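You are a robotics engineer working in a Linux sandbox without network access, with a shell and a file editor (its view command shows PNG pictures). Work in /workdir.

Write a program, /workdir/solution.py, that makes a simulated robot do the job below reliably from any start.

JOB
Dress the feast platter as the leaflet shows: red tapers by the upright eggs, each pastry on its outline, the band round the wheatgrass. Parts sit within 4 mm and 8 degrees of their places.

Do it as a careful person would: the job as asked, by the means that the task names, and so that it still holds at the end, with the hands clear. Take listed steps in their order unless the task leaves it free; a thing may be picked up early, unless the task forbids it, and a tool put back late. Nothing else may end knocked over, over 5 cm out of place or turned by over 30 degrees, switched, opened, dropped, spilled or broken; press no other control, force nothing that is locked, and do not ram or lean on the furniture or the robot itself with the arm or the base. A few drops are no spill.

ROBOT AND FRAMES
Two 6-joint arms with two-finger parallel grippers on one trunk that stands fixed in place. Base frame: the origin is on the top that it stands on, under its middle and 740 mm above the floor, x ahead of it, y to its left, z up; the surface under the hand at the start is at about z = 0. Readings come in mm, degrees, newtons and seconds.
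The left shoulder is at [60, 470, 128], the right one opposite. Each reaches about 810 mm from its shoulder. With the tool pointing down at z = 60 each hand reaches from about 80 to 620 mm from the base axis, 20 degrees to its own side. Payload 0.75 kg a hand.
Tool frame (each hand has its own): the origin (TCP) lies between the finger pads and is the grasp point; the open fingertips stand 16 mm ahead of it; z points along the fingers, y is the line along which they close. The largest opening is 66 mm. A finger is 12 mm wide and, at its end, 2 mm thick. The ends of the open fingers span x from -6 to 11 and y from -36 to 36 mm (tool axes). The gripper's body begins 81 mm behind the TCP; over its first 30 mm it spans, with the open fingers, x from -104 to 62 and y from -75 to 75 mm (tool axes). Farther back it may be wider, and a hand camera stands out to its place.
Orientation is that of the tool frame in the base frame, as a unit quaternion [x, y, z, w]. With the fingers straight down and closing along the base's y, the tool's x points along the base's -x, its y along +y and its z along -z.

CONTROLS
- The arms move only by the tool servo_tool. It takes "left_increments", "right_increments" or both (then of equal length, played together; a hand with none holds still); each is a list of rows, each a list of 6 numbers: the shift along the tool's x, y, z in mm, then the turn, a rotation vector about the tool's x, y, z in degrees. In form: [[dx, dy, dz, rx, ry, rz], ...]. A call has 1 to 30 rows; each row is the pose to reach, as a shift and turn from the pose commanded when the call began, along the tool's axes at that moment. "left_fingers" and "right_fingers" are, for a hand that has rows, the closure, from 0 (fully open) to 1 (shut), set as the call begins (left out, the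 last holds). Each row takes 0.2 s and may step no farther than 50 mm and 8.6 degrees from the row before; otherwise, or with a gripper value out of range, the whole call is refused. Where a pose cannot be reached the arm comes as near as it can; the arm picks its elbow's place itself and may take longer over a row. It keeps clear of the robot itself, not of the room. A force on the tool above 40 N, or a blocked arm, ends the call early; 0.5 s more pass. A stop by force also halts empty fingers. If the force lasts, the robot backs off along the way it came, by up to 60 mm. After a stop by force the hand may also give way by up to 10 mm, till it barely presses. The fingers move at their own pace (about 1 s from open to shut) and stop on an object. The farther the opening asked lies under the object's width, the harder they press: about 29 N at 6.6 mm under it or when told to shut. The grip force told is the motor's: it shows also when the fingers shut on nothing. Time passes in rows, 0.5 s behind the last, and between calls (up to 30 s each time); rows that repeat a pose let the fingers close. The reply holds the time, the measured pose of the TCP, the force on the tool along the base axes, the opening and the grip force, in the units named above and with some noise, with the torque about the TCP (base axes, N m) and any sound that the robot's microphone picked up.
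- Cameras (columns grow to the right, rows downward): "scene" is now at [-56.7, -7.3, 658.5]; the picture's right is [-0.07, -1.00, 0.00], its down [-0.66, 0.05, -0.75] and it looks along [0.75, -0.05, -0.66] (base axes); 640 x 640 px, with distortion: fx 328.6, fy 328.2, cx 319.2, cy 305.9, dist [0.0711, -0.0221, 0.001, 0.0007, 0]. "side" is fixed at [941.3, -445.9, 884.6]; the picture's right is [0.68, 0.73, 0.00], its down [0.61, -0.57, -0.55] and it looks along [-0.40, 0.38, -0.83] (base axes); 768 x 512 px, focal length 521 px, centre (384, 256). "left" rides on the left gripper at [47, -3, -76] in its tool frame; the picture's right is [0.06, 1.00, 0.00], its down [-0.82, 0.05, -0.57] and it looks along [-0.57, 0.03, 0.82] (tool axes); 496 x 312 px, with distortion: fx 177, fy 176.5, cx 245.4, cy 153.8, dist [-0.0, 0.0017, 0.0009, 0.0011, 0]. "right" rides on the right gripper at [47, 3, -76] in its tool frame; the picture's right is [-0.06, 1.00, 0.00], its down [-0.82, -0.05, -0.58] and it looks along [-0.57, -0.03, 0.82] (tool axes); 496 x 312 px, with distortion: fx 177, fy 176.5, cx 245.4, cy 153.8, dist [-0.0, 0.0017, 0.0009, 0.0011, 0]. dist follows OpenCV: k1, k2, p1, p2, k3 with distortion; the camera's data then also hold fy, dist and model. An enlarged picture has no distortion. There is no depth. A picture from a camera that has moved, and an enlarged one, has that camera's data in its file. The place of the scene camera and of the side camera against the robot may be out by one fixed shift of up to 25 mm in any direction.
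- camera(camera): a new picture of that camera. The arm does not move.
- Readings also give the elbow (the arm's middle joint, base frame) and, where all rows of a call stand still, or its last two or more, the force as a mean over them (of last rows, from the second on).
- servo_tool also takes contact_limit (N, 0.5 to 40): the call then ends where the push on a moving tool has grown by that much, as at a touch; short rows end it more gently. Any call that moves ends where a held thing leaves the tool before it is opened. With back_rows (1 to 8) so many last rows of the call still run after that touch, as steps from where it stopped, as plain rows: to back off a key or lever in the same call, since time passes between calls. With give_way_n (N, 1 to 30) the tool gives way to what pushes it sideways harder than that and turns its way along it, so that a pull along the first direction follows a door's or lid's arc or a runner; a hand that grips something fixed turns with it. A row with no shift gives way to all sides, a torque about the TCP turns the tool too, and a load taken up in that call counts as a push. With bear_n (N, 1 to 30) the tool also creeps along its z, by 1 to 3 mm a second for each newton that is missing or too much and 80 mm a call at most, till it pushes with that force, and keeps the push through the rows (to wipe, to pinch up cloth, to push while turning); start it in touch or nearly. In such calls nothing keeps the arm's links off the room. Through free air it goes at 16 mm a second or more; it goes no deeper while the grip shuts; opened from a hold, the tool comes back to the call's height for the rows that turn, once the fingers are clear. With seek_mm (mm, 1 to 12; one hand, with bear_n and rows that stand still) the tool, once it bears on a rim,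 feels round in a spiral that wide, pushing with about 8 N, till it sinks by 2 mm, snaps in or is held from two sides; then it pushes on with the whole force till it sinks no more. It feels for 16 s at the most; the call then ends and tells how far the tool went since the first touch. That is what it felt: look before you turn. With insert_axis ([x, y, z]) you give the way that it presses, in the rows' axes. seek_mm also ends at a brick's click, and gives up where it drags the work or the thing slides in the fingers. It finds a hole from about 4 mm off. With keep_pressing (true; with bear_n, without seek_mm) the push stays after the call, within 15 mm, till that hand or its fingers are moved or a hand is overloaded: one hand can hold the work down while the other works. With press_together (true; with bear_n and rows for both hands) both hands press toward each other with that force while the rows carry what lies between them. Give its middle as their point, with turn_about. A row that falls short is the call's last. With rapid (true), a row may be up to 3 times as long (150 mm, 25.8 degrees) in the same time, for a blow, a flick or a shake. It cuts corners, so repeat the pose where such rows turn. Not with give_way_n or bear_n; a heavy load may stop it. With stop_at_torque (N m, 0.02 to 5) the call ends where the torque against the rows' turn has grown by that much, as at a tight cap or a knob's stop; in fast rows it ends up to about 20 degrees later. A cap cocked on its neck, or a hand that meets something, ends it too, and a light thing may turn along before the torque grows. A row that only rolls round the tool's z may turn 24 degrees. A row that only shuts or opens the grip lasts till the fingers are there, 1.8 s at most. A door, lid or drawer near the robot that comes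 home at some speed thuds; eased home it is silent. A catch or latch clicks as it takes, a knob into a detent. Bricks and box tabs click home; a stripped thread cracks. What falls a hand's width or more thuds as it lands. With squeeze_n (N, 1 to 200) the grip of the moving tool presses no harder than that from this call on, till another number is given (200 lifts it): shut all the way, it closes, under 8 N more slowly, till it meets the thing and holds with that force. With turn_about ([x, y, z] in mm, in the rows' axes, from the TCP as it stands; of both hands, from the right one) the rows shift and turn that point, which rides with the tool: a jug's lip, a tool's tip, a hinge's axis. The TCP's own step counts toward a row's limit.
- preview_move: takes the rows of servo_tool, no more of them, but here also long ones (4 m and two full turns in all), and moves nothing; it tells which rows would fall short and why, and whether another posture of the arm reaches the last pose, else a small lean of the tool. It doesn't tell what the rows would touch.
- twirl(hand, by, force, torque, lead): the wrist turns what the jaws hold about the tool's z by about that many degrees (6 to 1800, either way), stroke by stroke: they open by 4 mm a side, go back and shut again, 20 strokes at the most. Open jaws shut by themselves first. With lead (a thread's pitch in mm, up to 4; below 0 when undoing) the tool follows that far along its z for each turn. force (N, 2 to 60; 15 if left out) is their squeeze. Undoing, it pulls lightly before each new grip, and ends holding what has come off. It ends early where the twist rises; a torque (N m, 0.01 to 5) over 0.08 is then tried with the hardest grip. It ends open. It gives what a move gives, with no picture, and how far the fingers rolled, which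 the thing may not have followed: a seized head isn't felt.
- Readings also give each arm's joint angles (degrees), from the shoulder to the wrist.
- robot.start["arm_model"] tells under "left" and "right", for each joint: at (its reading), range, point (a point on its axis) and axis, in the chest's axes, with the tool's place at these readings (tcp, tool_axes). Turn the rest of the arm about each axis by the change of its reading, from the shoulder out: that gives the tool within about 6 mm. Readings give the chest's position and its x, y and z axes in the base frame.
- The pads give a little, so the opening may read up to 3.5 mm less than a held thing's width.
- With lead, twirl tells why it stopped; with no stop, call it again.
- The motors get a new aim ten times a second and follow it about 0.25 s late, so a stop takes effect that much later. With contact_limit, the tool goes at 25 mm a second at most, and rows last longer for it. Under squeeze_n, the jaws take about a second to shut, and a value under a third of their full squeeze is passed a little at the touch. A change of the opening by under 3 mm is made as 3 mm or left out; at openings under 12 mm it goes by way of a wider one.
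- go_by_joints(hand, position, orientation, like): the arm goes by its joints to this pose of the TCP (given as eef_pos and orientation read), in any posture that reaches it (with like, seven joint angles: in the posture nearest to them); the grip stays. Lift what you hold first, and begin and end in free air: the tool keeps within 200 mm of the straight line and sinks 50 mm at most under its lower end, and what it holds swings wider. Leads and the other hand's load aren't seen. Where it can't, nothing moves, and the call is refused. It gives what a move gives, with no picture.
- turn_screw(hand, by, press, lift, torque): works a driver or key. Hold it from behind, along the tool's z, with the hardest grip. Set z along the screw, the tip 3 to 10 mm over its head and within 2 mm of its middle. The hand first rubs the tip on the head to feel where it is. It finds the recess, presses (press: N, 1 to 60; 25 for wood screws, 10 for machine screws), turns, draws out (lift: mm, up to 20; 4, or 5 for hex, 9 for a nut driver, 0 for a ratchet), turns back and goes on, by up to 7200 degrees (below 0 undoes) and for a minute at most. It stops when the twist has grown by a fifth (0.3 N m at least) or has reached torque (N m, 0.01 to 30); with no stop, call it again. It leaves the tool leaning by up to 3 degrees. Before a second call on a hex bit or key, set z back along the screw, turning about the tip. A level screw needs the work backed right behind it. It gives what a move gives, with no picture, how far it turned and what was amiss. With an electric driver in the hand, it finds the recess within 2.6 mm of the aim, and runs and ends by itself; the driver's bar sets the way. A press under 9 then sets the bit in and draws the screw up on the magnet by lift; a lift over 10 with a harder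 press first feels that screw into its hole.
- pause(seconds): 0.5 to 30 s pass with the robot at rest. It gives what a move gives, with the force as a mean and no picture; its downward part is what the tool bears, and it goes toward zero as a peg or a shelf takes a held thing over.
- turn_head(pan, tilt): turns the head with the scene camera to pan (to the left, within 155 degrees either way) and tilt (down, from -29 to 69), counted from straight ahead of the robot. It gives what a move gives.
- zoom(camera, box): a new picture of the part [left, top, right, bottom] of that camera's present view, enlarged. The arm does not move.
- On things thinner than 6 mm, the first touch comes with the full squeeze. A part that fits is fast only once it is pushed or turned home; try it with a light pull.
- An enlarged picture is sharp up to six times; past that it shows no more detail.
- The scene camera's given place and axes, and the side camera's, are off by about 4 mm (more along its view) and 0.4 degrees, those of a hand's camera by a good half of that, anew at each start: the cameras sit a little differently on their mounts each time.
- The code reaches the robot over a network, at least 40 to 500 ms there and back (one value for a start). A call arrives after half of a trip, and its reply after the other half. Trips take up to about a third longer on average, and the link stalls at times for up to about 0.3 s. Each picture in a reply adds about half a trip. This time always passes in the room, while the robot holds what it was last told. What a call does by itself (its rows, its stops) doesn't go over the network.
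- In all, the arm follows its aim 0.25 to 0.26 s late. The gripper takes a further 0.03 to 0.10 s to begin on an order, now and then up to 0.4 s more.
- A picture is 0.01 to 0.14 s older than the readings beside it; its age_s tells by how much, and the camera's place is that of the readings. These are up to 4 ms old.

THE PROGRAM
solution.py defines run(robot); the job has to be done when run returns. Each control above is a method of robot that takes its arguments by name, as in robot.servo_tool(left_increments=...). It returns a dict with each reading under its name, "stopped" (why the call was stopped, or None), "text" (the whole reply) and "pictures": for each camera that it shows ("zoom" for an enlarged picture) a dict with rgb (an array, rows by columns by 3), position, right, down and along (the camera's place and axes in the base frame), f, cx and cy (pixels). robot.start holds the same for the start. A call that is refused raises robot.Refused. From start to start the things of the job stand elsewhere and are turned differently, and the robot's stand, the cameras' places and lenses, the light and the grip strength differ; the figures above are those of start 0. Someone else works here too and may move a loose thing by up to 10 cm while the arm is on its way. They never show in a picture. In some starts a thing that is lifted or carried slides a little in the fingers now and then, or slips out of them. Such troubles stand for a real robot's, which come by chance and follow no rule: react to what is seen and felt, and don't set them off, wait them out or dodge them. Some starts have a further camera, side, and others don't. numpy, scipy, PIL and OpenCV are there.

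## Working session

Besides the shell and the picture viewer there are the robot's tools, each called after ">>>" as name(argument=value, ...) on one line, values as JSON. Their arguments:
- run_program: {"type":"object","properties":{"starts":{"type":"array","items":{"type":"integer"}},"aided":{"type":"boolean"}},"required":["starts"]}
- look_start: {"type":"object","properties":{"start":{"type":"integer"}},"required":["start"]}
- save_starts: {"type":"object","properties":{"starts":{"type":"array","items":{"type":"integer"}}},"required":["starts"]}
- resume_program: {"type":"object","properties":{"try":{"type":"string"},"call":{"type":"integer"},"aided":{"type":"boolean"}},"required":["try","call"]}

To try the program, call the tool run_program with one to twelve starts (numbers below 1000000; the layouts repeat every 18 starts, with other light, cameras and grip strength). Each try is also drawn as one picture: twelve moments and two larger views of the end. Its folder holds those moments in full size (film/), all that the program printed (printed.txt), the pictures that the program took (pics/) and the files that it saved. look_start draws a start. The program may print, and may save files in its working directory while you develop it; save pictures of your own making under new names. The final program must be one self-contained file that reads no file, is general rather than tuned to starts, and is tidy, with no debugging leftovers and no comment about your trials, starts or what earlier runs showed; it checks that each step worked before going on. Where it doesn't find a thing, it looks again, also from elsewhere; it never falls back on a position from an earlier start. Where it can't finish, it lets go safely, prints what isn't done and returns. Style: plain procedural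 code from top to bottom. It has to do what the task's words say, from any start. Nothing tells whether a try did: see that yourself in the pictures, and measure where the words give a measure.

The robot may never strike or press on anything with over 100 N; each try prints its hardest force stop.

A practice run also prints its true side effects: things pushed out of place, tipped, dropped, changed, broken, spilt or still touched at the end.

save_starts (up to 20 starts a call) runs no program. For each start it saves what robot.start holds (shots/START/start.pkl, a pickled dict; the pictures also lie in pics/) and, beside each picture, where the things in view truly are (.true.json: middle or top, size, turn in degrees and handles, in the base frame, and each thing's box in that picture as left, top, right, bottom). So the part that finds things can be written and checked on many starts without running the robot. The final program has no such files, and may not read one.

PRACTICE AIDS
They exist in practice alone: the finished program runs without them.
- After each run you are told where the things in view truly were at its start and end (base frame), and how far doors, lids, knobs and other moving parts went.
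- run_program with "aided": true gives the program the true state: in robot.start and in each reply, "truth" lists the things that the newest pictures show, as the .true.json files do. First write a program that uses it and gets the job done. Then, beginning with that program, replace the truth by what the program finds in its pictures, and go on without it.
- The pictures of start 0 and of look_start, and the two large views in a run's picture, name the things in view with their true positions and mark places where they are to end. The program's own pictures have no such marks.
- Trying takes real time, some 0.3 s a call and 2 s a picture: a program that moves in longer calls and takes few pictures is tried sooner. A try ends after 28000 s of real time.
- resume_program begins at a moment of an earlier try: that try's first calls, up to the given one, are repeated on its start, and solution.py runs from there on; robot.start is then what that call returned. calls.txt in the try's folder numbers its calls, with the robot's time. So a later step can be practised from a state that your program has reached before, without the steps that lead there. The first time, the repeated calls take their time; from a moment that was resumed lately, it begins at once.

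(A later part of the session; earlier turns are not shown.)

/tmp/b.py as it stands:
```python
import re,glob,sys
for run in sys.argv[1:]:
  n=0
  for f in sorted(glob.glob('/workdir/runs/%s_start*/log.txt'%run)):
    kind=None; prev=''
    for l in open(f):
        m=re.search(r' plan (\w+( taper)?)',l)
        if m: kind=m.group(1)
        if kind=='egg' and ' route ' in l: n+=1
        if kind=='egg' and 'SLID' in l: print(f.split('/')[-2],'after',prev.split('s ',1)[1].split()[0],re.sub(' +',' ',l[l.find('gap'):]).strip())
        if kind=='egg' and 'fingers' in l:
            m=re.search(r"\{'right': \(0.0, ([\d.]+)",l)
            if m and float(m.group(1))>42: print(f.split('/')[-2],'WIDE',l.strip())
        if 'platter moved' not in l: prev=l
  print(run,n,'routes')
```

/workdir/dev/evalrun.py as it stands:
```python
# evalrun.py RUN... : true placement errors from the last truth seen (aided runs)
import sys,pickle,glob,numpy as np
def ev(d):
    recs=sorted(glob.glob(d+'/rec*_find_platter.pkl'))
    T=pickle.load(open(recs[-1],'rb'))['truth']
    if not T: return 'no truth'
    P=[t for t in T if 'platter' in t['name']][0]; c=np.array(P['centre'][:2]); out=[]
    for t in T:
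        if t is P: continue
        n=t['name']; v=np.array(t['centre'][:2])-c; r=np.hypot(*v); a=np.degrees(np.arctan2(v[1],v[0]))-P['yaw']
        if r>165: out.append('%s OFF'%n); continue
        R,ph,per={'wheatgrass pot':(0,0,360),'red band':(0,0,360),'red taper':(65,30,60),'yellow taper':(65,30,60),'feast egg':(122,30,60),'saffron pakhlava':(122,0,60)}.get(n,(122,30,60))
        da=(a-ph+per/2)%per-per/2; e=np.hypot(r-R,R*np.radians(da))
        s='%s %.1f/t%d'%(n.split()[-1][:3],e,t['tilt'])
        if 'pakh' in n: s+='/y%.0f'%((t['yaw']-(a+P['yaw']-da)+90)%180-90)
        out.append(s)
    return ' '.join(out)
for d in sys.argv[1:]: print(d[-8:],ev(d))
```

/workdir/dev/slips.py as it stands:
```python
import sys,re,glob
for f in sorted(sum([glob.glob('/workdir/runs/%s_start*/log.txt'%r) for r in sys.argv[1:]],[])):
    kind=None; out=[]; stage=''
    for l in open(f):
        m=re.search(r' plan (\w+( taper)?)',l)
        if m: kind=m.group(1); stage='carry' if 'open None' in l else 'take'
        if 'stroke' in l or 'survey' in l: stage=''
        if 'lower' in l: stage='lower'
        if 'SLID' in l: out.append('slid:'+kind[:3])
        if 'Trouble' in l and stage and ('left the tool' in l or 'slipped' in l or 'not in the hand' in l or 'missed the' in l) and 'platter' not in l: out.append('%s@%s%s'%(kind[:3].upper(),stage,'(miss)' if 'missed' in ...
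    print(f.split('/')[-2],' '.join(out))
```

>>> run_program(starts=[436,438,442,446,447,449,417,425,434,432,439,448], aided=true)

```text
start 436: the program ran to its end; ended at 2004 s after 953 calls; force stops 0; side effects: none; picture: runs/036_start436/film.png
truly, at the start (base frame, mm): copper feast platter middle [520.0, -40.0, 13.0], turned 90.0 degrees; wheatgrass pot middle [523.0, -438.0, 59.0], turned -168.0 degrees; red band middle [523.0, -267.0, 19.0], turned -53.0 degrees; red taper middle [385.0, -435.0, 55.0], turned 90.0 degrees; red taper middle [385.0, -285.0, 55.0], turned 90.0 degrees; red taper middle [438.0, -360.0, 55.0], turned 90.0 degrees; yellow taper middle [385.0, -360.0, 55.0], turned 90.0 degrees; yellow taper middle [438.0, -435.0, 55.0], turned 90.0 degrees; yellow taper middle [438.0, -285.0, 55.0], turned 90.0 degrees; feast egg middle [683.0, -382.0, 27.0], turned -21.0 degrees; feast egg middle [556.0, -354.0, 37.0], turned -93.0 degrees; feast egg middle [674.0, -296.0, 27.0], turned 137.0 degrees; saffron pakhlava middle [386.0, 262.0, 24.0], turned 29.0 degrees; saffron pakhlava middle [694.0, 187.0, 14.0], turned -155.0 degrees; saffron pakhlava middle [400.0, 355.0, 24.0], turned 180.0 degrees; saffron pakhlava middle [497.0, 205.0, 24.0], turned 180.0 degrees
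truly, at the end (base frame, mm): copper feast platter middle [523.0, -41.0, 13.0], turned 92.0 degrees; wheatgrass pot middle [522.0, -40.0, 54.0], turned 158.0 degrees; red band middle [522.0, -40.0, 50.0], turned -109.0 degrees; red taper middle [552.0, 17.0, 50.0], turned 115.0 degrees; red taper middle [458.0, -43.0, 50.0], turned -2.0 degrees; red taper middle [557.0, -95.0, 50.0], turned 9.0 degrees; yellow taper middle [587.0, -38.0, 50.0], turned 144.0 degrees; yellow taper middle [489.0, 14.0, 50.0], turned -100.0 degrees; yellow taper middle [493.0, -97.0, 50.0], turned 24.0 degrees; feast egg middle [401.0, -45.0, 32.0], turned 62.0 degrees; feast egg middle [579.0, 68.0, 32.0], turned 92.0 degrees; feast egg middle [588.0, -144.0, 32.0], turned -28.0 degrees; saffron pakhlava middle [625.0, 26.0, 19.0], turned 33.0 degrees; saffron pakhlava middle [420.0, -108.0, 19.0], turned -147.0 degrees; saffron pakhlava middle [414.0, 16.0, 19.0], turned -27.0 degrees; saffron pakhlava middle [518.0, 83.0, 19.0], turned 92.0 degrees
The platter is dressed.

start 438: the program ran to its end; ended at 1918 s after 962 calls; force stops 0; side effects: none; picture: runs/036_start438/film.png
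truly, at the start (base frame, mm): copper feast platter middle [520.0, -40.0, 13.0], turned 90.0 degrees; wheatgrass pot middle [505.0, -374.0, 59.0], turned -168.0 degrees; red band middle [528.0, -272.0, 19.0], turned 20.0 degrees; red taper middle [385.0, -435.0, 55.0], turned 90.0 degrees; red taper middle [385.0, -285.0, 55.0], turned 90.0 degrees; red taper middle [438.0, -360.0, 55.0], turned 90.0 degrees; yellow taper middle [385.0, -360.0, 55.0], turned 90.0 degrees; yellow taper middle [438.0, -435.0, 55.0], turned 90.0 degrees; yellow taper middle [438.0, -285.0, 55.0], turned 90.0 degrees; feast egg middle [696.0, -427.0, 27.0], turned 162.0 degrees; feast egg middle [600.0, -360.0, 39.0], turned 90.0 degrees; feast egg middle [693.0, -326.0, 27.0], turned 56.0 degrees; saffron pakhlava middle [406.0, 174.0, 24.0], turned -29.0 degrees; saffron pakhlava middle [400.0, 280.0, 24.0], turned -180.0 degrees; saffron pakhlava middle [400.0, 355.0, 24.0], turned -180.0 degrees; saffron pakhlava middle [556.0, 178.0, 24.0], turned -150.0 degrees
truly, at the end (base frame, mm): copper feast platter middle [521.0, -42.0, 13.0], turned 93.0 degrees; wheatgrass pot middle [521.0, -42.0, 54.0], turned 148.0 degrees; red band middle [520.0, -42.0, 50.0], turned 89.0 degrees; red taper middle [550.0, 15.0, 50.0], turned 137.0 degrees; red taper middle [457.0, -46.0, 50.0], turned -67.0 degrees; red taper middle [556.0, -96.0, 50.0], turned 28.0 degrees; yellow taper middle [585.0, -39.0, 50.0], turned -153.0 degrees; yellow taper middle [486.0, 12.0, 50.0], turned 145.0 degrees; yellow taper middle [491.0, -100.0, 50.0], turned 70.0 degrees; feast egg middle [399.0, -49.0, 32.0], turned 153.0 degrees; feast egg middle [576.0, 66.0, 32.0], turned -177.0 degrees; feast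 egg middle [587.0, -145.0, 34.0], turned 166.0 degrees; saffron pakhlava middle [624.0, 25.0, 19.0], turned 34.0 degrees; saffron pakhlava middle [528.0, -165.0, 19.0], turned 94.0 degrees; saffron pakhlava middle [419.0, -110.0, 19.0], turned -149.0 degrees; saffron pakhlava middle [514.0, 80.0, 19.0], turned -87.0 degrees
Trouble: the pot is not as it seemed
The platter is dressed.

start 442: the program ran to its end; ended at 1758 s after 1053 calls; force stops 0; side effects: none; picture: runs/036_start442/film.png
truly, at the start (base frame, mm): copper feast platter middle [499.0, -35.0, 13.0], turned 89.0 degrees; wheatgrass pot middle [498.0, -441.0, 59.0], turned 138.0 degrees; red band middle [515.0, -305.0, 19.0], turned 90.0 degrees; red taper middle [385.0, -435.0, 55.0], turned 90.0 degrees; red taper middle [385.0, -285.0, 55.0], turned 90.0 degrees; red taper middle [438.0, -360.0, 55.0], turned 90.0 degrees; yellow taper middle [385.0, -360.0, 55.0], turned 90.0 degrees; yellow taper middle [438.0, -435.0, 55.0], turned 90.0 degrees; yellow taper middle [438.0, -285.0, 55.0], turned 90.0 degrees; feast egg middle [688.0, -388.0, 27.0], turned 177.0 degrees; feast egg middle [600.0, -360.0, 39.0], turned 90.0 degrees; feast egg middle [600.0, -282.0, 39.0], turned 90.0 degrees; saffron pakhlava middle [417.0, 202.0, 24.0], turned 33.0 degrees; saffron pakhlava middle [428.0, 273.0, 24.0], turned -177.0 degrees; saffron pakhlava middle [424.0, 348.0, 24.0], turned -177.0 degrees; saffron pakhlava middle [528.0, 203.0, 24.0], turned -177.0 degrees
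truly, at the end (base frame, mm): copper feast platter middle [498.0, -39.0, 13.0], turned 92.0 degrees; wheatgrass pot middle [498.0, -39.0, 54.0], turned 99.0 degrees; red band middle [498.0, -39.0, 50.0], turned 19.0 degrees; red taper middle [528.0, 17.0, 50.0], turned -168.0 degrees; red taper middle [434.0, -42.0, 50.0], turned -73.0 degrees; red taper middle [532.0, -94.0, 50.0], turned 31.0 degrees; yellow taper middle [464.0, 15.0, 50.0], turned 4.0 degrees; yellow taper middle [562.0, -37.0, 50.0], turned 88.0 degrees; yellow taper middle [468.0, -96.0, 50.0], turned 32.0 degrees; feast egg middle [563.0, -143.0, 34.0], turned 9.0 degrees; feast egg middle [555.0, 69.0, 34.0], turned -42.0 degrees; feast egg middle [376.0, -44.0, 32.0], turned 92.0 degrees; saffron pakhlava middle [389.0, 17.0, 19.0], turned 153.0 degrees; saffron pakhlava middle [602.0, 26.0, 19.0], turned -147.0 degrees; saffron pakhlava middle [503.0, -161.0, 19.0], turned 93.0 degrees; saffron pakhlava middle [394.0, -105.0, 19.0], turned -149.0 degrees
Trouble: the pot is not as it seemed
Trouble: the yellow taper could not be lined up
The platter is dressed.

start 446: the program ran to its end; ended at 1645 s after 933 calls; force stops 0; side effects: none; picture: runs/036_start446/film.png
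truly, at the start (base frame, mm): copper feast platter middle [520.0, -40.0, 13.0], turned 90.0 degrees; wheatgrass pot middle [678.0, -274.0, 49.0], turned -79.0 degrees; red band middle [515.0, -264.0, 19.0], turned -161.0 degrees; red taper middle [385.0, -435.0, 55.0], turned 90.0 degrees; red taper middle [385.0, -285.0, 55.0], turned 90.0 degrees; red taper middle [438.0, -360.0, 55.0], turned 90.0 degrees; yellow taper middle [385.0, -360.0, 55.0], turned 90.0 degrees; yellow taper middle [438.0, -435.0, 55.0], turned 90.0 degrees; yellow taper middle [438.0, -285.0, 55.0], turned 90.0 degrees; feast egg middle [600.0, -438.0, 39.0], turned 90.0 degrees; feast egg middle [600.0, -360.0, 39.0], turned 90.0 degrees; feast egg middle [600.0, -282.0, 39.0], turned 90.0 degrees; saffron pakhlava middle [400.0, 205.0, 24.0], turned 180.0 degrees; saffron pakhlava middle [400.0, 280.0, 24.0], turned 180.0 degrees; saffron pakhlava middle [400.0, 355.0, 24.0], turned 180.0 degrees; saffron pakhlava middle [497.0, 205.0, 24.0], turned 180.0 degrees
truly, at the end (base frame, mm): copper feast platter middle [522.0, -41.0, 13.0], turned 93.0 degrees; wheatgrass pot middle [522.0, -41.0, 54.0], turned -21.0 degrees; red band middle [523.0, -43.0, 50.0], turned 165.0 degrees; red taper middle [551.0, 16.0, 50.0], turned 128.0 degrees; red taper middle [458.0, -44.0, 50.0], turned -11.0 degrees; red taper middle [557.0, -95.0, 50.0], turned 0.0 degrees; yellow taper middle [586.0, -38.0, 50.0], turned 149.0 degrees; yellow taper middle [487.0, 13.0, 50.0], turned -112.0 degrees; yellow taper middle [492.0, -99.0, 50.0], turned 28.0 degrees; feast egg middle [400.0, -48.0, 32.0], turned 123.0 degrees; feast egg middle [588.0, -144.0, 34.0], turned -168.0 degrees; feast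 egg middle [577.0, 67.0, 32.0], turned -27.0 degrees; saffron pakhlava middle [624.0, 26.0, 19.0], turned -146.0 degrees; saffron pakhlava middle [631.0, -96.0, 19.0], turned 153.0 degrees; saffron pakhlava middle [418.0, -108.0, 19.0], turned 33.0 degrees; saffron pakhlava middle [515.0, 81.0, 19.0], turned 93.0 degrees
Trouble: the pakhlava slipped out
Trouble: the pakhlava is not as it seemed
The platter is dressed.

start 447: the program ran to its end; ended at 1679 s after 926 calls; force stops 0; side effects: none; picture: runs/036_start447/film.png
truly, at the start (base frame, mm): copper feast platter middle [504.0, -37.0, 13.0], turned 91.0 degrees; wheatgrass pot middle [512.0, -385.0, 59.0], turned 118.0 degrees; red band middle [497.0, -266.0, 19.0], turned 115.0 degrees; red taper middle [385.0, -435.0, 55.0], turned 90.0 degrees; red taper middle [385.0, -285.0, 55.0], turned 90.0 degrees; red taper middle [438.0, -360.0, 55.0], turned 90.0 degrees; yellow taper middle [385.0, -360.0, 55.0], turned 90.0 degrees; yellow taper middle [438.0, -435.0, 55.0], turned 90.0 degrees; yellow taper middle [438.0, -285.0, 55.0], turned 90.0 degrees; feast egg middle [689.0, -391.0, 27.0], turned -164.0 degrees; feast egg middle [600.0, -360.0, 39.0], turned 90.0 degrees; feast egg middle [666.0, -299.0, 27.0], turned 68.0 degrees; saffron pakhlava middle [517.0, 192.0, 24.0], turned -167.0 degrees; saffron pakhlava middle [400.0, 280.0, 24.0], turned 180.0 degrees; saffron pakhlava middle [400.0, 355.0, 24.0], turned 180.0 degrees; saffron pakhlava middle [694.0, 188.0, 14.0], turned 78.0 degrees
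truly, at the end (base frame, mm): copper feast platter middle [503.0, -40.0, 13.0], turned 94.0 degrees; wheatgrass pot middle [503.0, -40.0, 54.0], turned 67.0 degrees; red band middle [503.0, -40.0, 50.0], turned 17.0 degrees; red taper middle [532.0, 18.0, 50.0], turned -168.0 degrees; red taper middle [439.0, -45.0, 50.0], turned -123.0 degrees; red taper middle [539.0, -93.0, 50.0], turned 39.0 degrees; yellow taper middle [568.0, -36.0, 50.0], turned 91.0 degrees; yellow taper middle [468.0, 13.0, 50.0], turned -87.0 degrees; yellow taper middle [475.0, -98.0, 50.0], turned 72.0 degrees; feast egg middle [572.0, -141.0, 32.0], turned 34.0 degrees; feast egg middle [557.0, 70.0, 32.0], turned 4.0 degrees; feast egg middle [382.0, -48.0, 32.0], turned 64.0 degrees; saffron pakhlava middle [392.0, 15.0, 19.0], turned 155.0 degrees; saffron pakhlava middle [606.0, 29.0, 19.0], turned -146.0 degrees; saffron pakhlava middle [614.0, -94.0, 19.0], turned -27.0 degrees; saffron pakhlava middle [512.0, -162.0, 19.0], turned -85.0 degrees
The platter is dressed.

start 449: the program ran to its end; ended at 1568 s after 918 calls; force stops 0; side effects: none; picture: runs/036_start449/film.png
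truly, at the start (base frame, mm): copper feast platter middle [525.0, -43.0, 13.0], turned 93.0 degrees; wheatgrass pot middle [515.0, -415.0, 59.0], turned 90.0 degrees; red band middle [515.0, -305.0, 19.0], turned 90.0 degrees; red taper middle [385.0, -435.0, 55.0], turned 90.0 degrees; red taper middle [385.0, -285.0, 55.0], turned 90.0 degrees; red taper middle [438.0, -360.0, 55.0], turned 90.0 degrees; yellow taper middle [385.0, -360.0, 55.0], turned 90.0 degrees; yellow taper middle [438.0, -435.0, 55.0], turned 90.0 degrees; yellow taper middle [438.0, -285.0, 55.0], turned 90.0 degrees; feast egg middle [697.0, -434.0, 27.0], turned 110.0 degrees; feast egg middle [680.0, -356.0, 27.0], turned -62.0 degrees; feast egg middle [667.0, -268.0, 27.0], turned -16.0 degrees; saffron pakhlava middle [417.0, 192.0, 24.0], turned -96.0 degrees; saffron pakhlava middle [400.0, 280.0, 24.0], turned -180.0 degrees; saffron pakhlava middle [581.0, 364.0, 24.0], turned 153.0 degrees; saffron pakhlava middle [497.0, 205.0, 24.0], turned -180.0 degrees
truly, at the end (base frame, mm): copper feast platter middle [525.0, -44.0, 13.0], turned 96.0 degrees; wheatgrass pot middle [525.0, -44.0, 54.0], turned 41.0 degrees; red band middle [525.0, -43.0, 50.0], turned 37.0 degrees; red taper middle [551.0, 15.0, 50.0], turned 119.0 degrees; red taper middle [461.0, -51.0, 50.0], turned 8.0 degrees; red taper middle [563.0, -96.0, 50.0], turned 13.0 degrees; yellow taper middle [589.0, -37.0, 50.0], turned 140.0 degrees; yellow taper middle [487.0, 7.0, 50.0], turned -143.0 degrees; yellow taper middle [499.0, -103.0, 50.0], turned 38.0 degrees; feast egg middle [598.0, -142.0, 32.0], turned 96.0 degrees; feast egg middle [404.0, -58.0, 34.0], turned -75.0 degrees; feast egg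 middle [574.0, 68.0, 34.0], turned -125.0 degrees; saffron pakhlava middle [622.0, 29.0, 19.0], turned 37.0 degrees; saffron pakhlava middle [540.0, -167.0, 19.0], turned 98.0 degrees; saffron pakhlava middle [427.0, -116.0, 19.0], turned -143.0 degrees; saffron pakhlava middle [512.0, 79.0, 19.0], turned 96.0 degrees
Trouble: the left hand did not get to its place
The platter is dressed.

start 417: the program ran to its end; ended at 1880 s after 991 calls; force stops 0; side effects: none; picture: runs/036_start417/film.png
truly, at the start (base frame, mm): copper feast platter middle [522.0, -41.0, 13.0], turned 90.0 degrees; wheatgrass pot middle [545.0, -390.0, 59.0], turned 134.0 degrees; red band middle [536.0, -304.0, 19.0], turned 90.0 degrees; red taper middle [405.0, -433.0, 55.0], turned 90.0 degrees; red taper middle [406.0, -283.0, 55.0], turned 90.0 degrees; red taper middle [458.0, -358.0, 55.0], turned 90.0 degrees; yellow taper middle [405.0, -358.0, 55.0], turned 90.0 degrees; yellow taper middle [458.0, -433.0, 55.0], turned 90.0 degrees; yellow taper middle [459.0, -283.0, 55.0], turned 90.0 degrees; feast egg middle [686.0, -414.0, 27.0], turned -1.0 degrees; feast egg middle [620.0, -360.0, 39.0], turned 90.0 degrees; feast egg middle [621.0, -282.0, 39.0], turned 90.0 degrees; saffron pakhlava middle [406.0, 176.0, 24.0], turned -29.0 degrees; saffron pakhlava middle [386.0, 283.0, 24.0], turned 178.0 degrees; saffron pakhlava middle [389.0, 358.0, 24.0], turned 178.0 degrees; saffron pakhlava middle [502.0, 185.0, 24.0], turned 92.0 degrees
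truly, at the end (base frame, mm): copper feast platter middle [523.0, -40.0, 13.0], turned 88.0 degrees; wheatgrass pot middle [523.0, -40.0, 54.0], turned 100.0 degrees; red band middle [522.0, -40.0, 50.0], turned -3.0 degrees; red taper middle [556.0, 14.0, 50.0], turned 132.0 degrees; red taper middle [459.0, -38.0, 50.0], turned -79.0 degrees; red taper middle [553.0, -96.0, 50.0], turned 25.0 degrees; yellow taper middle [587.0, -42.0, 50.0], turned 78.0 degrees; yellow taper middle [493.0, 17.0, 50.0], turned 151.0 degrees; yellow taper middle [489.0, -95.0, 50.0], turned 22.0 degrees; feast egg middle [401.0, -36.0, 32.0], turned -32.0 degrees; feast egg middle [580.0, -148.0, 32.0], turned 178.0 degrees; feast egg middle [587.0, 64.0, 34.0], turned 162.0 degrees; saffron pakhlava middle [414.0, -97.0, 19.0], turned 29.0 degrees; saffron pakhlava middle [518.0, -163.0, 19.0], turned 88.0 degrees; saffron pakhlava middle [630.0, 17.0, 19.0], turned 29.0 degrees; saffron pakhlava middle [528.0, 84.0, 19.0], turned 88.0 degrees
The platter is dressed.

start 425: the program ran to its end; ended at 1797 s after 1041 calls; force stops 0; side effects: none; picture: runs/036_start425/film.png
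truly, at the start (base frame, mm): copper feast platter middle [530.0, 14.0, 13.0], turned -89.0 degrees; wheatgrass pot middle [677.0, -384.0, 49.0], turned 172.0 degrees; red band middle [497.0, -215.0, 19.0], turned -32.0 degrees; red taper middle [385.0, -385.0, 55.0], turned 90.0 degrees; red taper middle [385.0, -235.0, 55.0], turned 90.0 degrees; red taper middle [438.0, -310.0, 55.0], turned 90.0 degrees; yellow taper middle [385.0, -310.0, 55.0], turned 90.0 degrees; yellow taper middle [438.0, -385.0, 55.0], turned 90.0 degrees; yellow taper middle [438.0, -235.0, 55.0], turned 90.0 degrees; feast egg middle [600.0, -388.0, 40.0], turned 90.0 degrees; feast egg middle [684.0, -307.0, 19.0], turned -70.0 degrees; feast egg middle [712.0, -219.0, 19.0], turned 50.0 degrees; saffron pakhlava middle [400.0, 255.0, 24.0], turned 180.0 degrees; saffron pakhlava middle [400.0, 330.0, 24.0], turned 180.0 degrees; saffron pakhlava middle [400.0, 405.0, 24.0], turned 180.0 degrees; saffron pakhlava middle [505.0, 281.0, 24.0], turned 88.0 degrees
truly, at the end (base frame, mm): copper feast platter middle [532.0, 12.0, 13.0], turned -87.0 degrees; wheatgrass pot middle [532.0, 12.0, 54.0], turned -101.0 degrees; red band middle [533.0, 12.0, 50.0], turned -83.0 degrees; red taper middle [497.0, 66.0, 50.0], turned -128.0 degrees; red taper middle [503.0, -45.0, 50.0], turned -3.0 degrees; red taper middle [596.0, 15.0, 50.0], turned 164.0 degrees; yellow taper middle [567.0, -42.0, 50.0], turned -26.0 degrees; yellow taper middle [562.0, 69.0, 50.0], turned 148.0 degrees; yellow taper middle [468.0, 9.0, 50.0], turned -39.0 degrees; feast egg middle [654.0, 17.0, 34.0], turned -64.0 degrees; feast egg middle [466.0, 114.0, 32.0], turned -117.0 degrees; feast egg middle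 [476.0, -97.0, 32.0], turned 153.0 degrees; saffron pakhlava middle [526.0, 135.0, 19.0], turned -87.0 degrees; saffron pakhlava middle [422.0, 68.0, 19.0], turned 152.0 degrees; saffron pakhlava middle [429.0, -54.0, 19.0], turned 33.0 degrees; saffron pakhlava middle [635.0, 79.0, 19.0], turned 32.0 degrees
Trouble: the pakhlava slipped out
Trouble: a move was stopped: stopped in row 4 (left hand): the held thing left the tool; the commanded pose is now the measured one
The platter is dressed.

start 434: the program ran to its end; ended at 1688 s after 941 calls; force stops 0; side effects: none; picture: runs/036_start434/film.png
truly, at the start (base frame, mm): copper feast platter middle [520.0, -40.0, 13.0], turned 90.0 degrees; wheatgrass pot middle [693.0, -345.0, 49.0], turned -51.0 degrees; red band middle [522.0, -264.0, 19.0], turned -67.0 degrees; red taper middle [385.0, -435.0, 55.0], turned 90.0 degrees; red taper middle [385.0, -285.0, 55.0], turned 90.0 degrees; red taper middle [438.0, -360.0, 55.0], turned 90.0 degrees; yellow taper middle [385.0, -360.0, 55.0], turned 90.0 degrees; yellow taper middle [438.0, -435.0, 55.0], turned 90.0 degrees; yellow taper middle [438.0, -285.0, 55.0], turned 90.0 degrees; feast egg middle [600.0, -438.0, 39.0], turned 90.0 degrees; feast egg middle [600.0, -360.0, 39.0], turned 90.0 degrees; feast egg middle [709.0, -260.0, 19.0], turned 87.0 degrees; saffron pakhlava middle [400.0, 205.0, 24.0], turned 180.0 degrees; saffron pakhlava middle [400.0, 280.0, 24.0], turned 180.0 degrees; saffron pakhlava middle [400.0, 355.0, 24.0], turned 180.0 degrees; saffron pakhlava middle [523.0, 175.0, 24.0], turned -90.0 degrees
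truly, at the end (base frame, mm): copper feast platter middle [522.0, -38.0, 13.0], turned 87.0 degrees; wheatgrass pot middle [522.0, -38.0, 54.0], turned -5.0 degrees; red band middle [523.0, -38.0, 50.0], turned -131.0 degrees; red taper middle [557.0, 16.0, 50.0], turned 123.0 degrees; red taper middle [458.0, -35.0, 50.0], turned -85.0 degrees; red taper middle [552.0, -95.0, 50.0], turned 2.0 degrees; yellow taper middle [586.0, -41.0, 50.0], turned 141.0 degrees; yellow taper middle [493.0, 19.0, 50.0], turned -132.0 degrees; yellow taper middle [487.0, -92.0, 50.0], turned 23.0 degrees; feast egg middle [401.0, -32.0, 34.0], turned 130.0 degrees; feast egg middle [589.0, 64.0, 32.0], turned -3.0 degrees; feast egg middle [578.0, -147.0, 34.0], turned -19.0 degrees; saffron pakhlava middle [419.0, 29.0, 19.0], turned -33.0 degrees; saffron pakhlava middle [516.0, -160.0, 19.0], turned 88.0 degrees; saffron pakhlava middle [626.0, -106.0, 19.0], turned -33.0 degrees; saffron pakhlava middle [528.0, 85.0, 19.0], turned -93.0 degrees
Trouble: a move was stopped: stopped in row 5 (left hand): the held thing left the tool; the commanded pose is now the measured one
The platter is dressed.

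start 432: the program ran to its end; ended at 1728 s after 976 calls; force stops 0; side effects: none; picture: runs/036_start432/film.png
truly, at the start (base frame, mm): copper feast platter middle [522.0, -47.0, 13.0], turned 89.0 degrees; wheatgrass pot middle [493.0, -388.0, 59.0], turned -92.0 degrees; red band middle [529.0, -301.0, 19.0], turned 31.0 degrees; red taper middle [385.0, -435.0, 55.0], turned 90.0 degrees; red taper middle [385.0, -285.0, 55.0], turned 90.0 degrees; red taper middle [438.0, -360.0, 55.0], turned 90.0 degrees; yellow taper middle [385.0, -360.0, 55.0], turned 90.0 degrees; yellow taper middle [438.0, -435.0, 55.0], turned 90.0 degrees; yellow taper middle [438.0, -285.0, 55.0], turned 90.0 degrees; feast egg middle [664.0, -440.0, 27.0], turned 16.0 degrees; feast egg middle [697.0, -353.0, 19.0], turned -104.0 degrees; feast egg middle [665.0, -264.0, 27.0], turned -50.0 degrees; saffron pakhlava middle [393.0, 205.0, 24.0], turned -179.0 degrees; saffron pakhlava middle [392.0, 280.0, 24.0], turned -179.0 degrees; saffron pakhlava middle [390.0, 355.0, 24.0], turned -179.0 degrees; saffron pakhlava middle [490.0, 207.0, 24.0], turned -179.0 degrees
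truly, at the end (base frame, mm): copper feast platter middle [523.0, -49.0, 13.0], turned 93.0 degrees; wheatgrass pot middle [523.0, -49.0, 54.0], turned -130.0 degrees; red band middle [523.0, -49.0, 50.0], turned -60.0 degrees; red taper middle [553.0, 8.0, 50.0], turned -108.0 degrees; red taper middle [459.0, -52.0, 50.0], turned -72.0 degrees; red taper middle [558.0, -104.0, 50.0], turned 30.0 degrees; yellow taper middle [588.0, -47.0, 50.0], turned 101.0 degrees; yellow taper middle [489.0, 5.0, 50.0], turned -108.0 degrees; yellow taper middle [494.0, -107.0, 50.0], turned 31.0 degrees; feast egg middle [589.0, -152.0, 32.0], turned -117.0 degrees; feast egg middle [579.0, 59.0, 32.0], turned -87.0 degrees; feast egg middle [401.0, -55.0, 32.0], turned -57.0 degrees; saffron pakhlava middle [414.0, 6.0, 19.0], turned -27.0 degrees; saffron pakhlava middle [625.0, 18.0, 19.0], turned -147.0 degrees; saffron pakhlava middle [529.0, -172.0, 19.0], turned 93.0 degrees; saffron pakhlava middle [420.0, -117.0, 19.0], turned -148.0 degrees
Trouble: the egg slipped out
The platter is dressed.

start 439: the program ran to its end; ended at 1840 s after 838 calls; force stops 0; side effects: none; picture: runs/036_start439/film.png
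truly, at the start (base frame, mm): copper feast platter middle [475.0, 15.0, 13.0], turned 93.0 degrees; wheatgrass pot middle [465.0, -365.0, 59.0], turned 90.0 degrees; red band middle [451.0, -227.0, 19.0], turned -61.0 degrees; red taper middle [335.0, -385.0, 55.0], turned 90.0 degrees; red taper middle [335.0, -235.0, 55.0], turned 90.0 degrees; red taper middle [388.0, -310.0, 55.0], turned 90.0 degrees; yellow taper middle [335.0, -310.0, 55.0], turned 90.0 degrees; yellow taper middle [388.0, -385.0, 55.0], turned 90.0 degrees; yellow taper middle [388.0, -235.0, 55.0], turned 90.0 degrees; feast egg middle [636.0, -354.0, 27.0], turned -178.0 degrees; feast egg middle [550.0, -310.0, 40.0], turned 90.0 degrees; feast egg middle [645.0, -211.0, 19.0], turned 53.0 degrees; saffron pakhlava middle [341.0, 243.0, 24.0], turned -7.0 degrees; saffron pakhlava middle [405.0, 323.0, 24.0], turned 162.0 degrees; saffron pakhlava middle [367.0, 413.0, 24.0], turned -70.0 degrees; saffron pakhlava middle [447.0, 255.0, 24.0], turned 180.0 degrees
truly, at the end (base frame, mm): copper feast platter middle [476.0, 14.0, 13.0], turned 95.0 degrees; wheatgrass pot middle [476.0, 14.0, 54.0], turned 34.0 degrees; red band middle [475.0, 13.0, 50.0], turned -161.0 degrees; red taper middle [503.0, 72.0, 50.0], turned 131.0 degrees; red taper middle [412.0, 9.0, 50.0], turned -66.0 degrees; red taper middle [512.0, -39.0, 50.0], turned 10.0 degrees; yellow taper middle [540.0, 19.0, 50.0], turned -107.0 degrees; yellow taper middle [439.0, 67.0, 50.0], turned -121.0 degrees; yellow taper middle [448.0, -44.0, 50.0], turned 11.0 degrees; feast egg middle [545.0, -86.0, 32.0], turned -55.0 degrees; feast egg middle [528.0, 124.0, 32.0], turned -175.0 degrees; feast egg middle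 [354.0, 4.0, 34.0], turned -133.0 degrees; saffron pakhlava middle [587.0, -38.0, 19.0], turned -25.0 degrees; saffron pakhlava middle [374.0, -56.0, 19.0], turned -146.0 degrees; saffron pakhlava middle [487.0, -109.0, 19.0], turned 95.0 degrees; saffron pakhlava middle [465.0, 136.0, 19.0], turned 94.0 degrees
The platter is dressed.

start 448: the program ran to its end; ended at 1897 s after 1108 calls; force stops 0; side effects: none; picture: runs/036_start448/film.png
truly, at the start (base frame, mm): copper feast platter middle [520.0, -40.0, 13.0], turned 90.0 degrees; wheatgrass pot middle [546.0, -441.0, 59.0], turned -76.0 degrees; red band middle [492.0, -338.0, 19.0], turned -171.0 degrees; red taper middle [385.0, -435.0, 55.0], turned 90.0 degrees; red taper middle [385.0, -285.0, 55.0], turned 90.0 degrees; red taper middle [438.0, -360.0, 55.0], turned 90.0 degrees; yellow taper middle [385.0, -360.0, 55.0], turned 90.0 degrees; yellow taper middle [438.0, -435.0, 55.0], turned 90.0 degrees; yellow taper middle [438.0, -285.0, 55.0], turned 90.0 degrees; feast egg middle [686.0, -393.0, 27.0], turned 169.0 degrees; feast egg middle [600.0, -360.0, 39.0], turned 90.0 degrees; feast egg middle [683.0, -311.0, 27.0], turned 101.0 degrees; saffron pakhlava middle [400.0, 205.0, 24.0], turned 180.0 degrees; saffron pakhlava middle [400.0, 280.0, 24.0], turned 180.0 degrees; saffron pakhlava middle [400.0, 355.0, 24.0], turned 180.0 degrees; saffron pakhlava middle [694.0, 282.0, 14.0], turned -93.0 degrees
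truly, at the end (base frame, mm): copper feast platter middle [523.0, -42.0, 13.0], turned 93.0 degrees; wheatgrass pot middle [523.0, -42.0, 54.0], turned -132.0 degrees; red band middle [522.0, -42.0, 50.0], turned 100.0 degrees; red taper middle [553.0, 15.0, 50.0], turned -167.0 degrees; red taper middle [459.0, -45.0, 50.0], turned -69.0 degrees; red taper middle [558.0, -96.0, 50.0], turned 173.0 degrees; yellow taper middle [587.0, -39.0, 50.0], turned 118.0 degrees; yellow taper middle [488.0, 12.0, 50.0], turned 150.0 degrees; yellow taper middle [493.0, -99.0, 50.0], turned 29.0 degrees; feast egg middle [589.0, -145.0, 32.0], turned -87.0 degrees; feast egg middle [401.0, -47.0, 32.0], turned 93.0 degrees; feast egg middle [579.0, 66.0, 32.0], turned -27.0 degrees; saffron pakhlava middle [419.0, -110.0, 19.0], turned -147.0 degrees; saffron pakhlava middle [530.0, -164.0, 19.0], turned 93.0 degrees; saffron pakhlava middle [516.0, 81.0, 19.0], turned 92.0 degrees; saffron pakhlava middle [414.0, 15.0, 19.0], turned 155.0 degrees
Trouble: the pot slipped out
Trouble: the red taper is not as it seemed
Trouble: the pakhlava slipped out
The platter is dressed.
```

```bash
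cd /workdir; OMP_NUM_THREADS=1 python3 dev/evalrun.py runs/036_* | sed 's/tap [0-9.]*\/t0 //g'; python3 dev/slips.py 036; python3 /tmp/b.py 036 | grep -i "wide\|routes"; for d in runs/036_*; do grep "survey" $d/log.txt | tail -1 | grep -o "\(pak\|she\) [0-9./]*" | tr '\n' ' '; echo; done
```

```text
start417 pot 0.0/t0 ban 1.0/t0 egg 0.3/t0 egg 0.4/t0 egg 0.8/t1 pak 1.3/t0/y1 pak 1.3/t0/y0 pak 0.8/t0/y1 pak 2.2/t0/y0
start425 pot 0.0/t0 ban 1.0/t0 egg 1.4/t1 egg 0.5/t0 egg 0.7/t0 pak 1.2/t0/y0 pak 1.4/t0/y-1 pak 0.8/t0/y0 pak 0.9/t0/y-1
start432 pot 0.0/t0 ban 0.0/t0 egg 0.8/t0 egg 0.9/t0 egg 0.4/t0 pak 0.5/t0/y0 pak 0.6/t0/y0 pak 1.2/t0/y0 pak 1.7/t0/y-1
start434 pot 0.0/t0 ban 1.0/t0 egg 0.9/t2 egg 0.6/t0 egg 0.7/t2 pak 0.9/t0/y0 pak 0.4/t0/y1 pak 2.3/t0/y0 pak 1.2/t0/y0
start436 pot 1.4/t0 ban 1.4/t0 egg 0.3/t0 egg 1.8/t0 egg 0.6/t0 pak 2.8/t0/y1 pak 2.4/t0/y1 pak 1.3/t0/y1 pak 2.2/t0/y0
start438 pot 0.0/t0 ban 1.0/t0 egg 0.6/t0 egg 0.8/t0 egg 0.8/t0 pak 0.9/t0/y1 pak 1.3/t0/y1 pak 1.6/t0/y-2 pak 0.6/t0/y0
start439 pot 0.0/t0 ban 1.4/t0 egg 1.0/t0 egg 0.7/t0 egg 0.8/t1 pak 0.6/t0/y0 pak 2.1/t0/y-1 pak 1.5/t0/y0 pak 0.6/t0/y-1
start442 pot 0.0/t0 ban 0.0/t0 egg 0.6/t1 egg 0.4/t1 egg 0.7/t0 pak 1.8/t0/y1 pak 0.6/t0/y1 pak 0.7/t0/y1 pak 1.5/t0/y-1
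start446 pot 0.0/t0 ban 2.2/t0 egg 0.6/t0 egg 0.8/t1 egg 0.8/t0 pak 0.6/t0/y1 pak 0.5/t0/y0 pak 1.8/t0/y0 pak 0.6/t0/y0
start447 pot 0.0/t0 ban 0.0/t0 egg 0.8/t0 egg 0.6/t0 egg 0.9/t0 pak 2.0/t0/y1 pak 2.0/t0/y0 pak 1.4/t0/y-1 pak 0.6/t0/y1
start448 pot 0.0/t0 ban 1.0/t0 egg 0.8/t0 egg 1.4/t0 egg 0.9/t0 pak 2.3/t0/y0 pak 0.6/t0/y0 pak 1.3/t0/y-1 pak 1.6/t0/y2
start449 pot 0.0/t0 ban 1.0/t0 egg 1.5/t1 egg 1.3/t2 egg 0.8/t1 pak 2.1/t0/y1 pak 2.8/t0/y2 pak 0.8/t0/y1 pak 1.7/t0/y0
036_start417 slid:egg
036_start425 slid:egg slid:egg PAK@carry PAK@take
036_start432 slid:ban EGG@carry slid:pak slid:she
036_start434 slid:egg PAK@take
036_start436 slid:she
036_start438 slid:she
036_start439 
036_start442 slid:she
036_start446 PAK@carry slid:she
036_start447 slid:egg slid:she
036_start448 POT@carry slid:red PAK@carry slid:pak
036_start449 slid:pak slid:pak
036_start425 WIDE 417/159  707s   fingers {'right': (0.0, 42.5, 7.4)}
036 47 routes
pak 1.5/2 pak 1.2/2 pak 1.1/2 pak 1.1/1 pak 2.3/2 pak 0.6/2 she 2.7/2 she 1.2/1 she 1.6/0 
pak 1.7/2 pak 0.8/2 pak 0.9/2 pak 0.7/1 pak 0.7/2 she 1.6/1 she 0.7/0 she 2.7/1 pak 1.5/1 
pak 1.9/2 pak 1.1/2 pak 1.4/3 pak 0.6/2 pak 2.1/1 pak 1.4/2 she 1.3/1 she 1.5/1 she 0.4/1 
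pak 1.1/2 pak 1.5/2 pak 0.7/1 pak 0.8/2 pak 0.8/0 she 0.8/0 she 0.2/0 she 1.8/1 pak 0.9/2 
pak 1.5/2 pak 2.6/3 pak 1.1/3 pak 1.4/2 pak 1.7/1 pak 2.7/1 she 1.1/0 she 2.2/1 she 0.3/0 
pak 1.7/2 pak 1.8/2 pak 0.9/2 pak 2.1/2 pak 1.0/1 pak 1.6/2 she 0.4/0 she 1.4/1 she 0.7/1 
pak 0.4/0 pak 1.4/2 pak 1.5/1 pak 0.6/1 pak 1.3/1 pak 1.7/1 she 0.7/0 she 2.1/2 she 1.0/0 
pak 0.4/1 pak 1.4/2 pak 0.9/2 pak 1.0/2 pak 1.1/1 pak 0.4/1 she 1.8/1 she 0.6/1 she 2.1/1 
pak 0.8/2 pak 0.9/0 pak 0.8/1 pak 0.9/2 she 0.9/0 she 1.5/1 she 1.8/2 pak 0.7/2 pak 0.5/2 
pak 1.7/3 pak 1.3/2 pak 1.0/2 pak 1.6/3 pak 1.3/2 she 0.9/0 she 0.2/0 pak 2.2/3 she 1.6/1 
pak 1.6/2 pak 0.9/2 pak 2.4/3 pak 1.2/3 pak 1.7/2 she 1.1/0 she 0.8/1 she 1.2/0 pak 2.5/1 
pak 2.0/3 pak 2.1/3 pak 2.6/1 pak 1.1/1 pak 2.1/1 pak 2.5/2 she 1.4/1 she 0.4/0 she 0.6/0 
```

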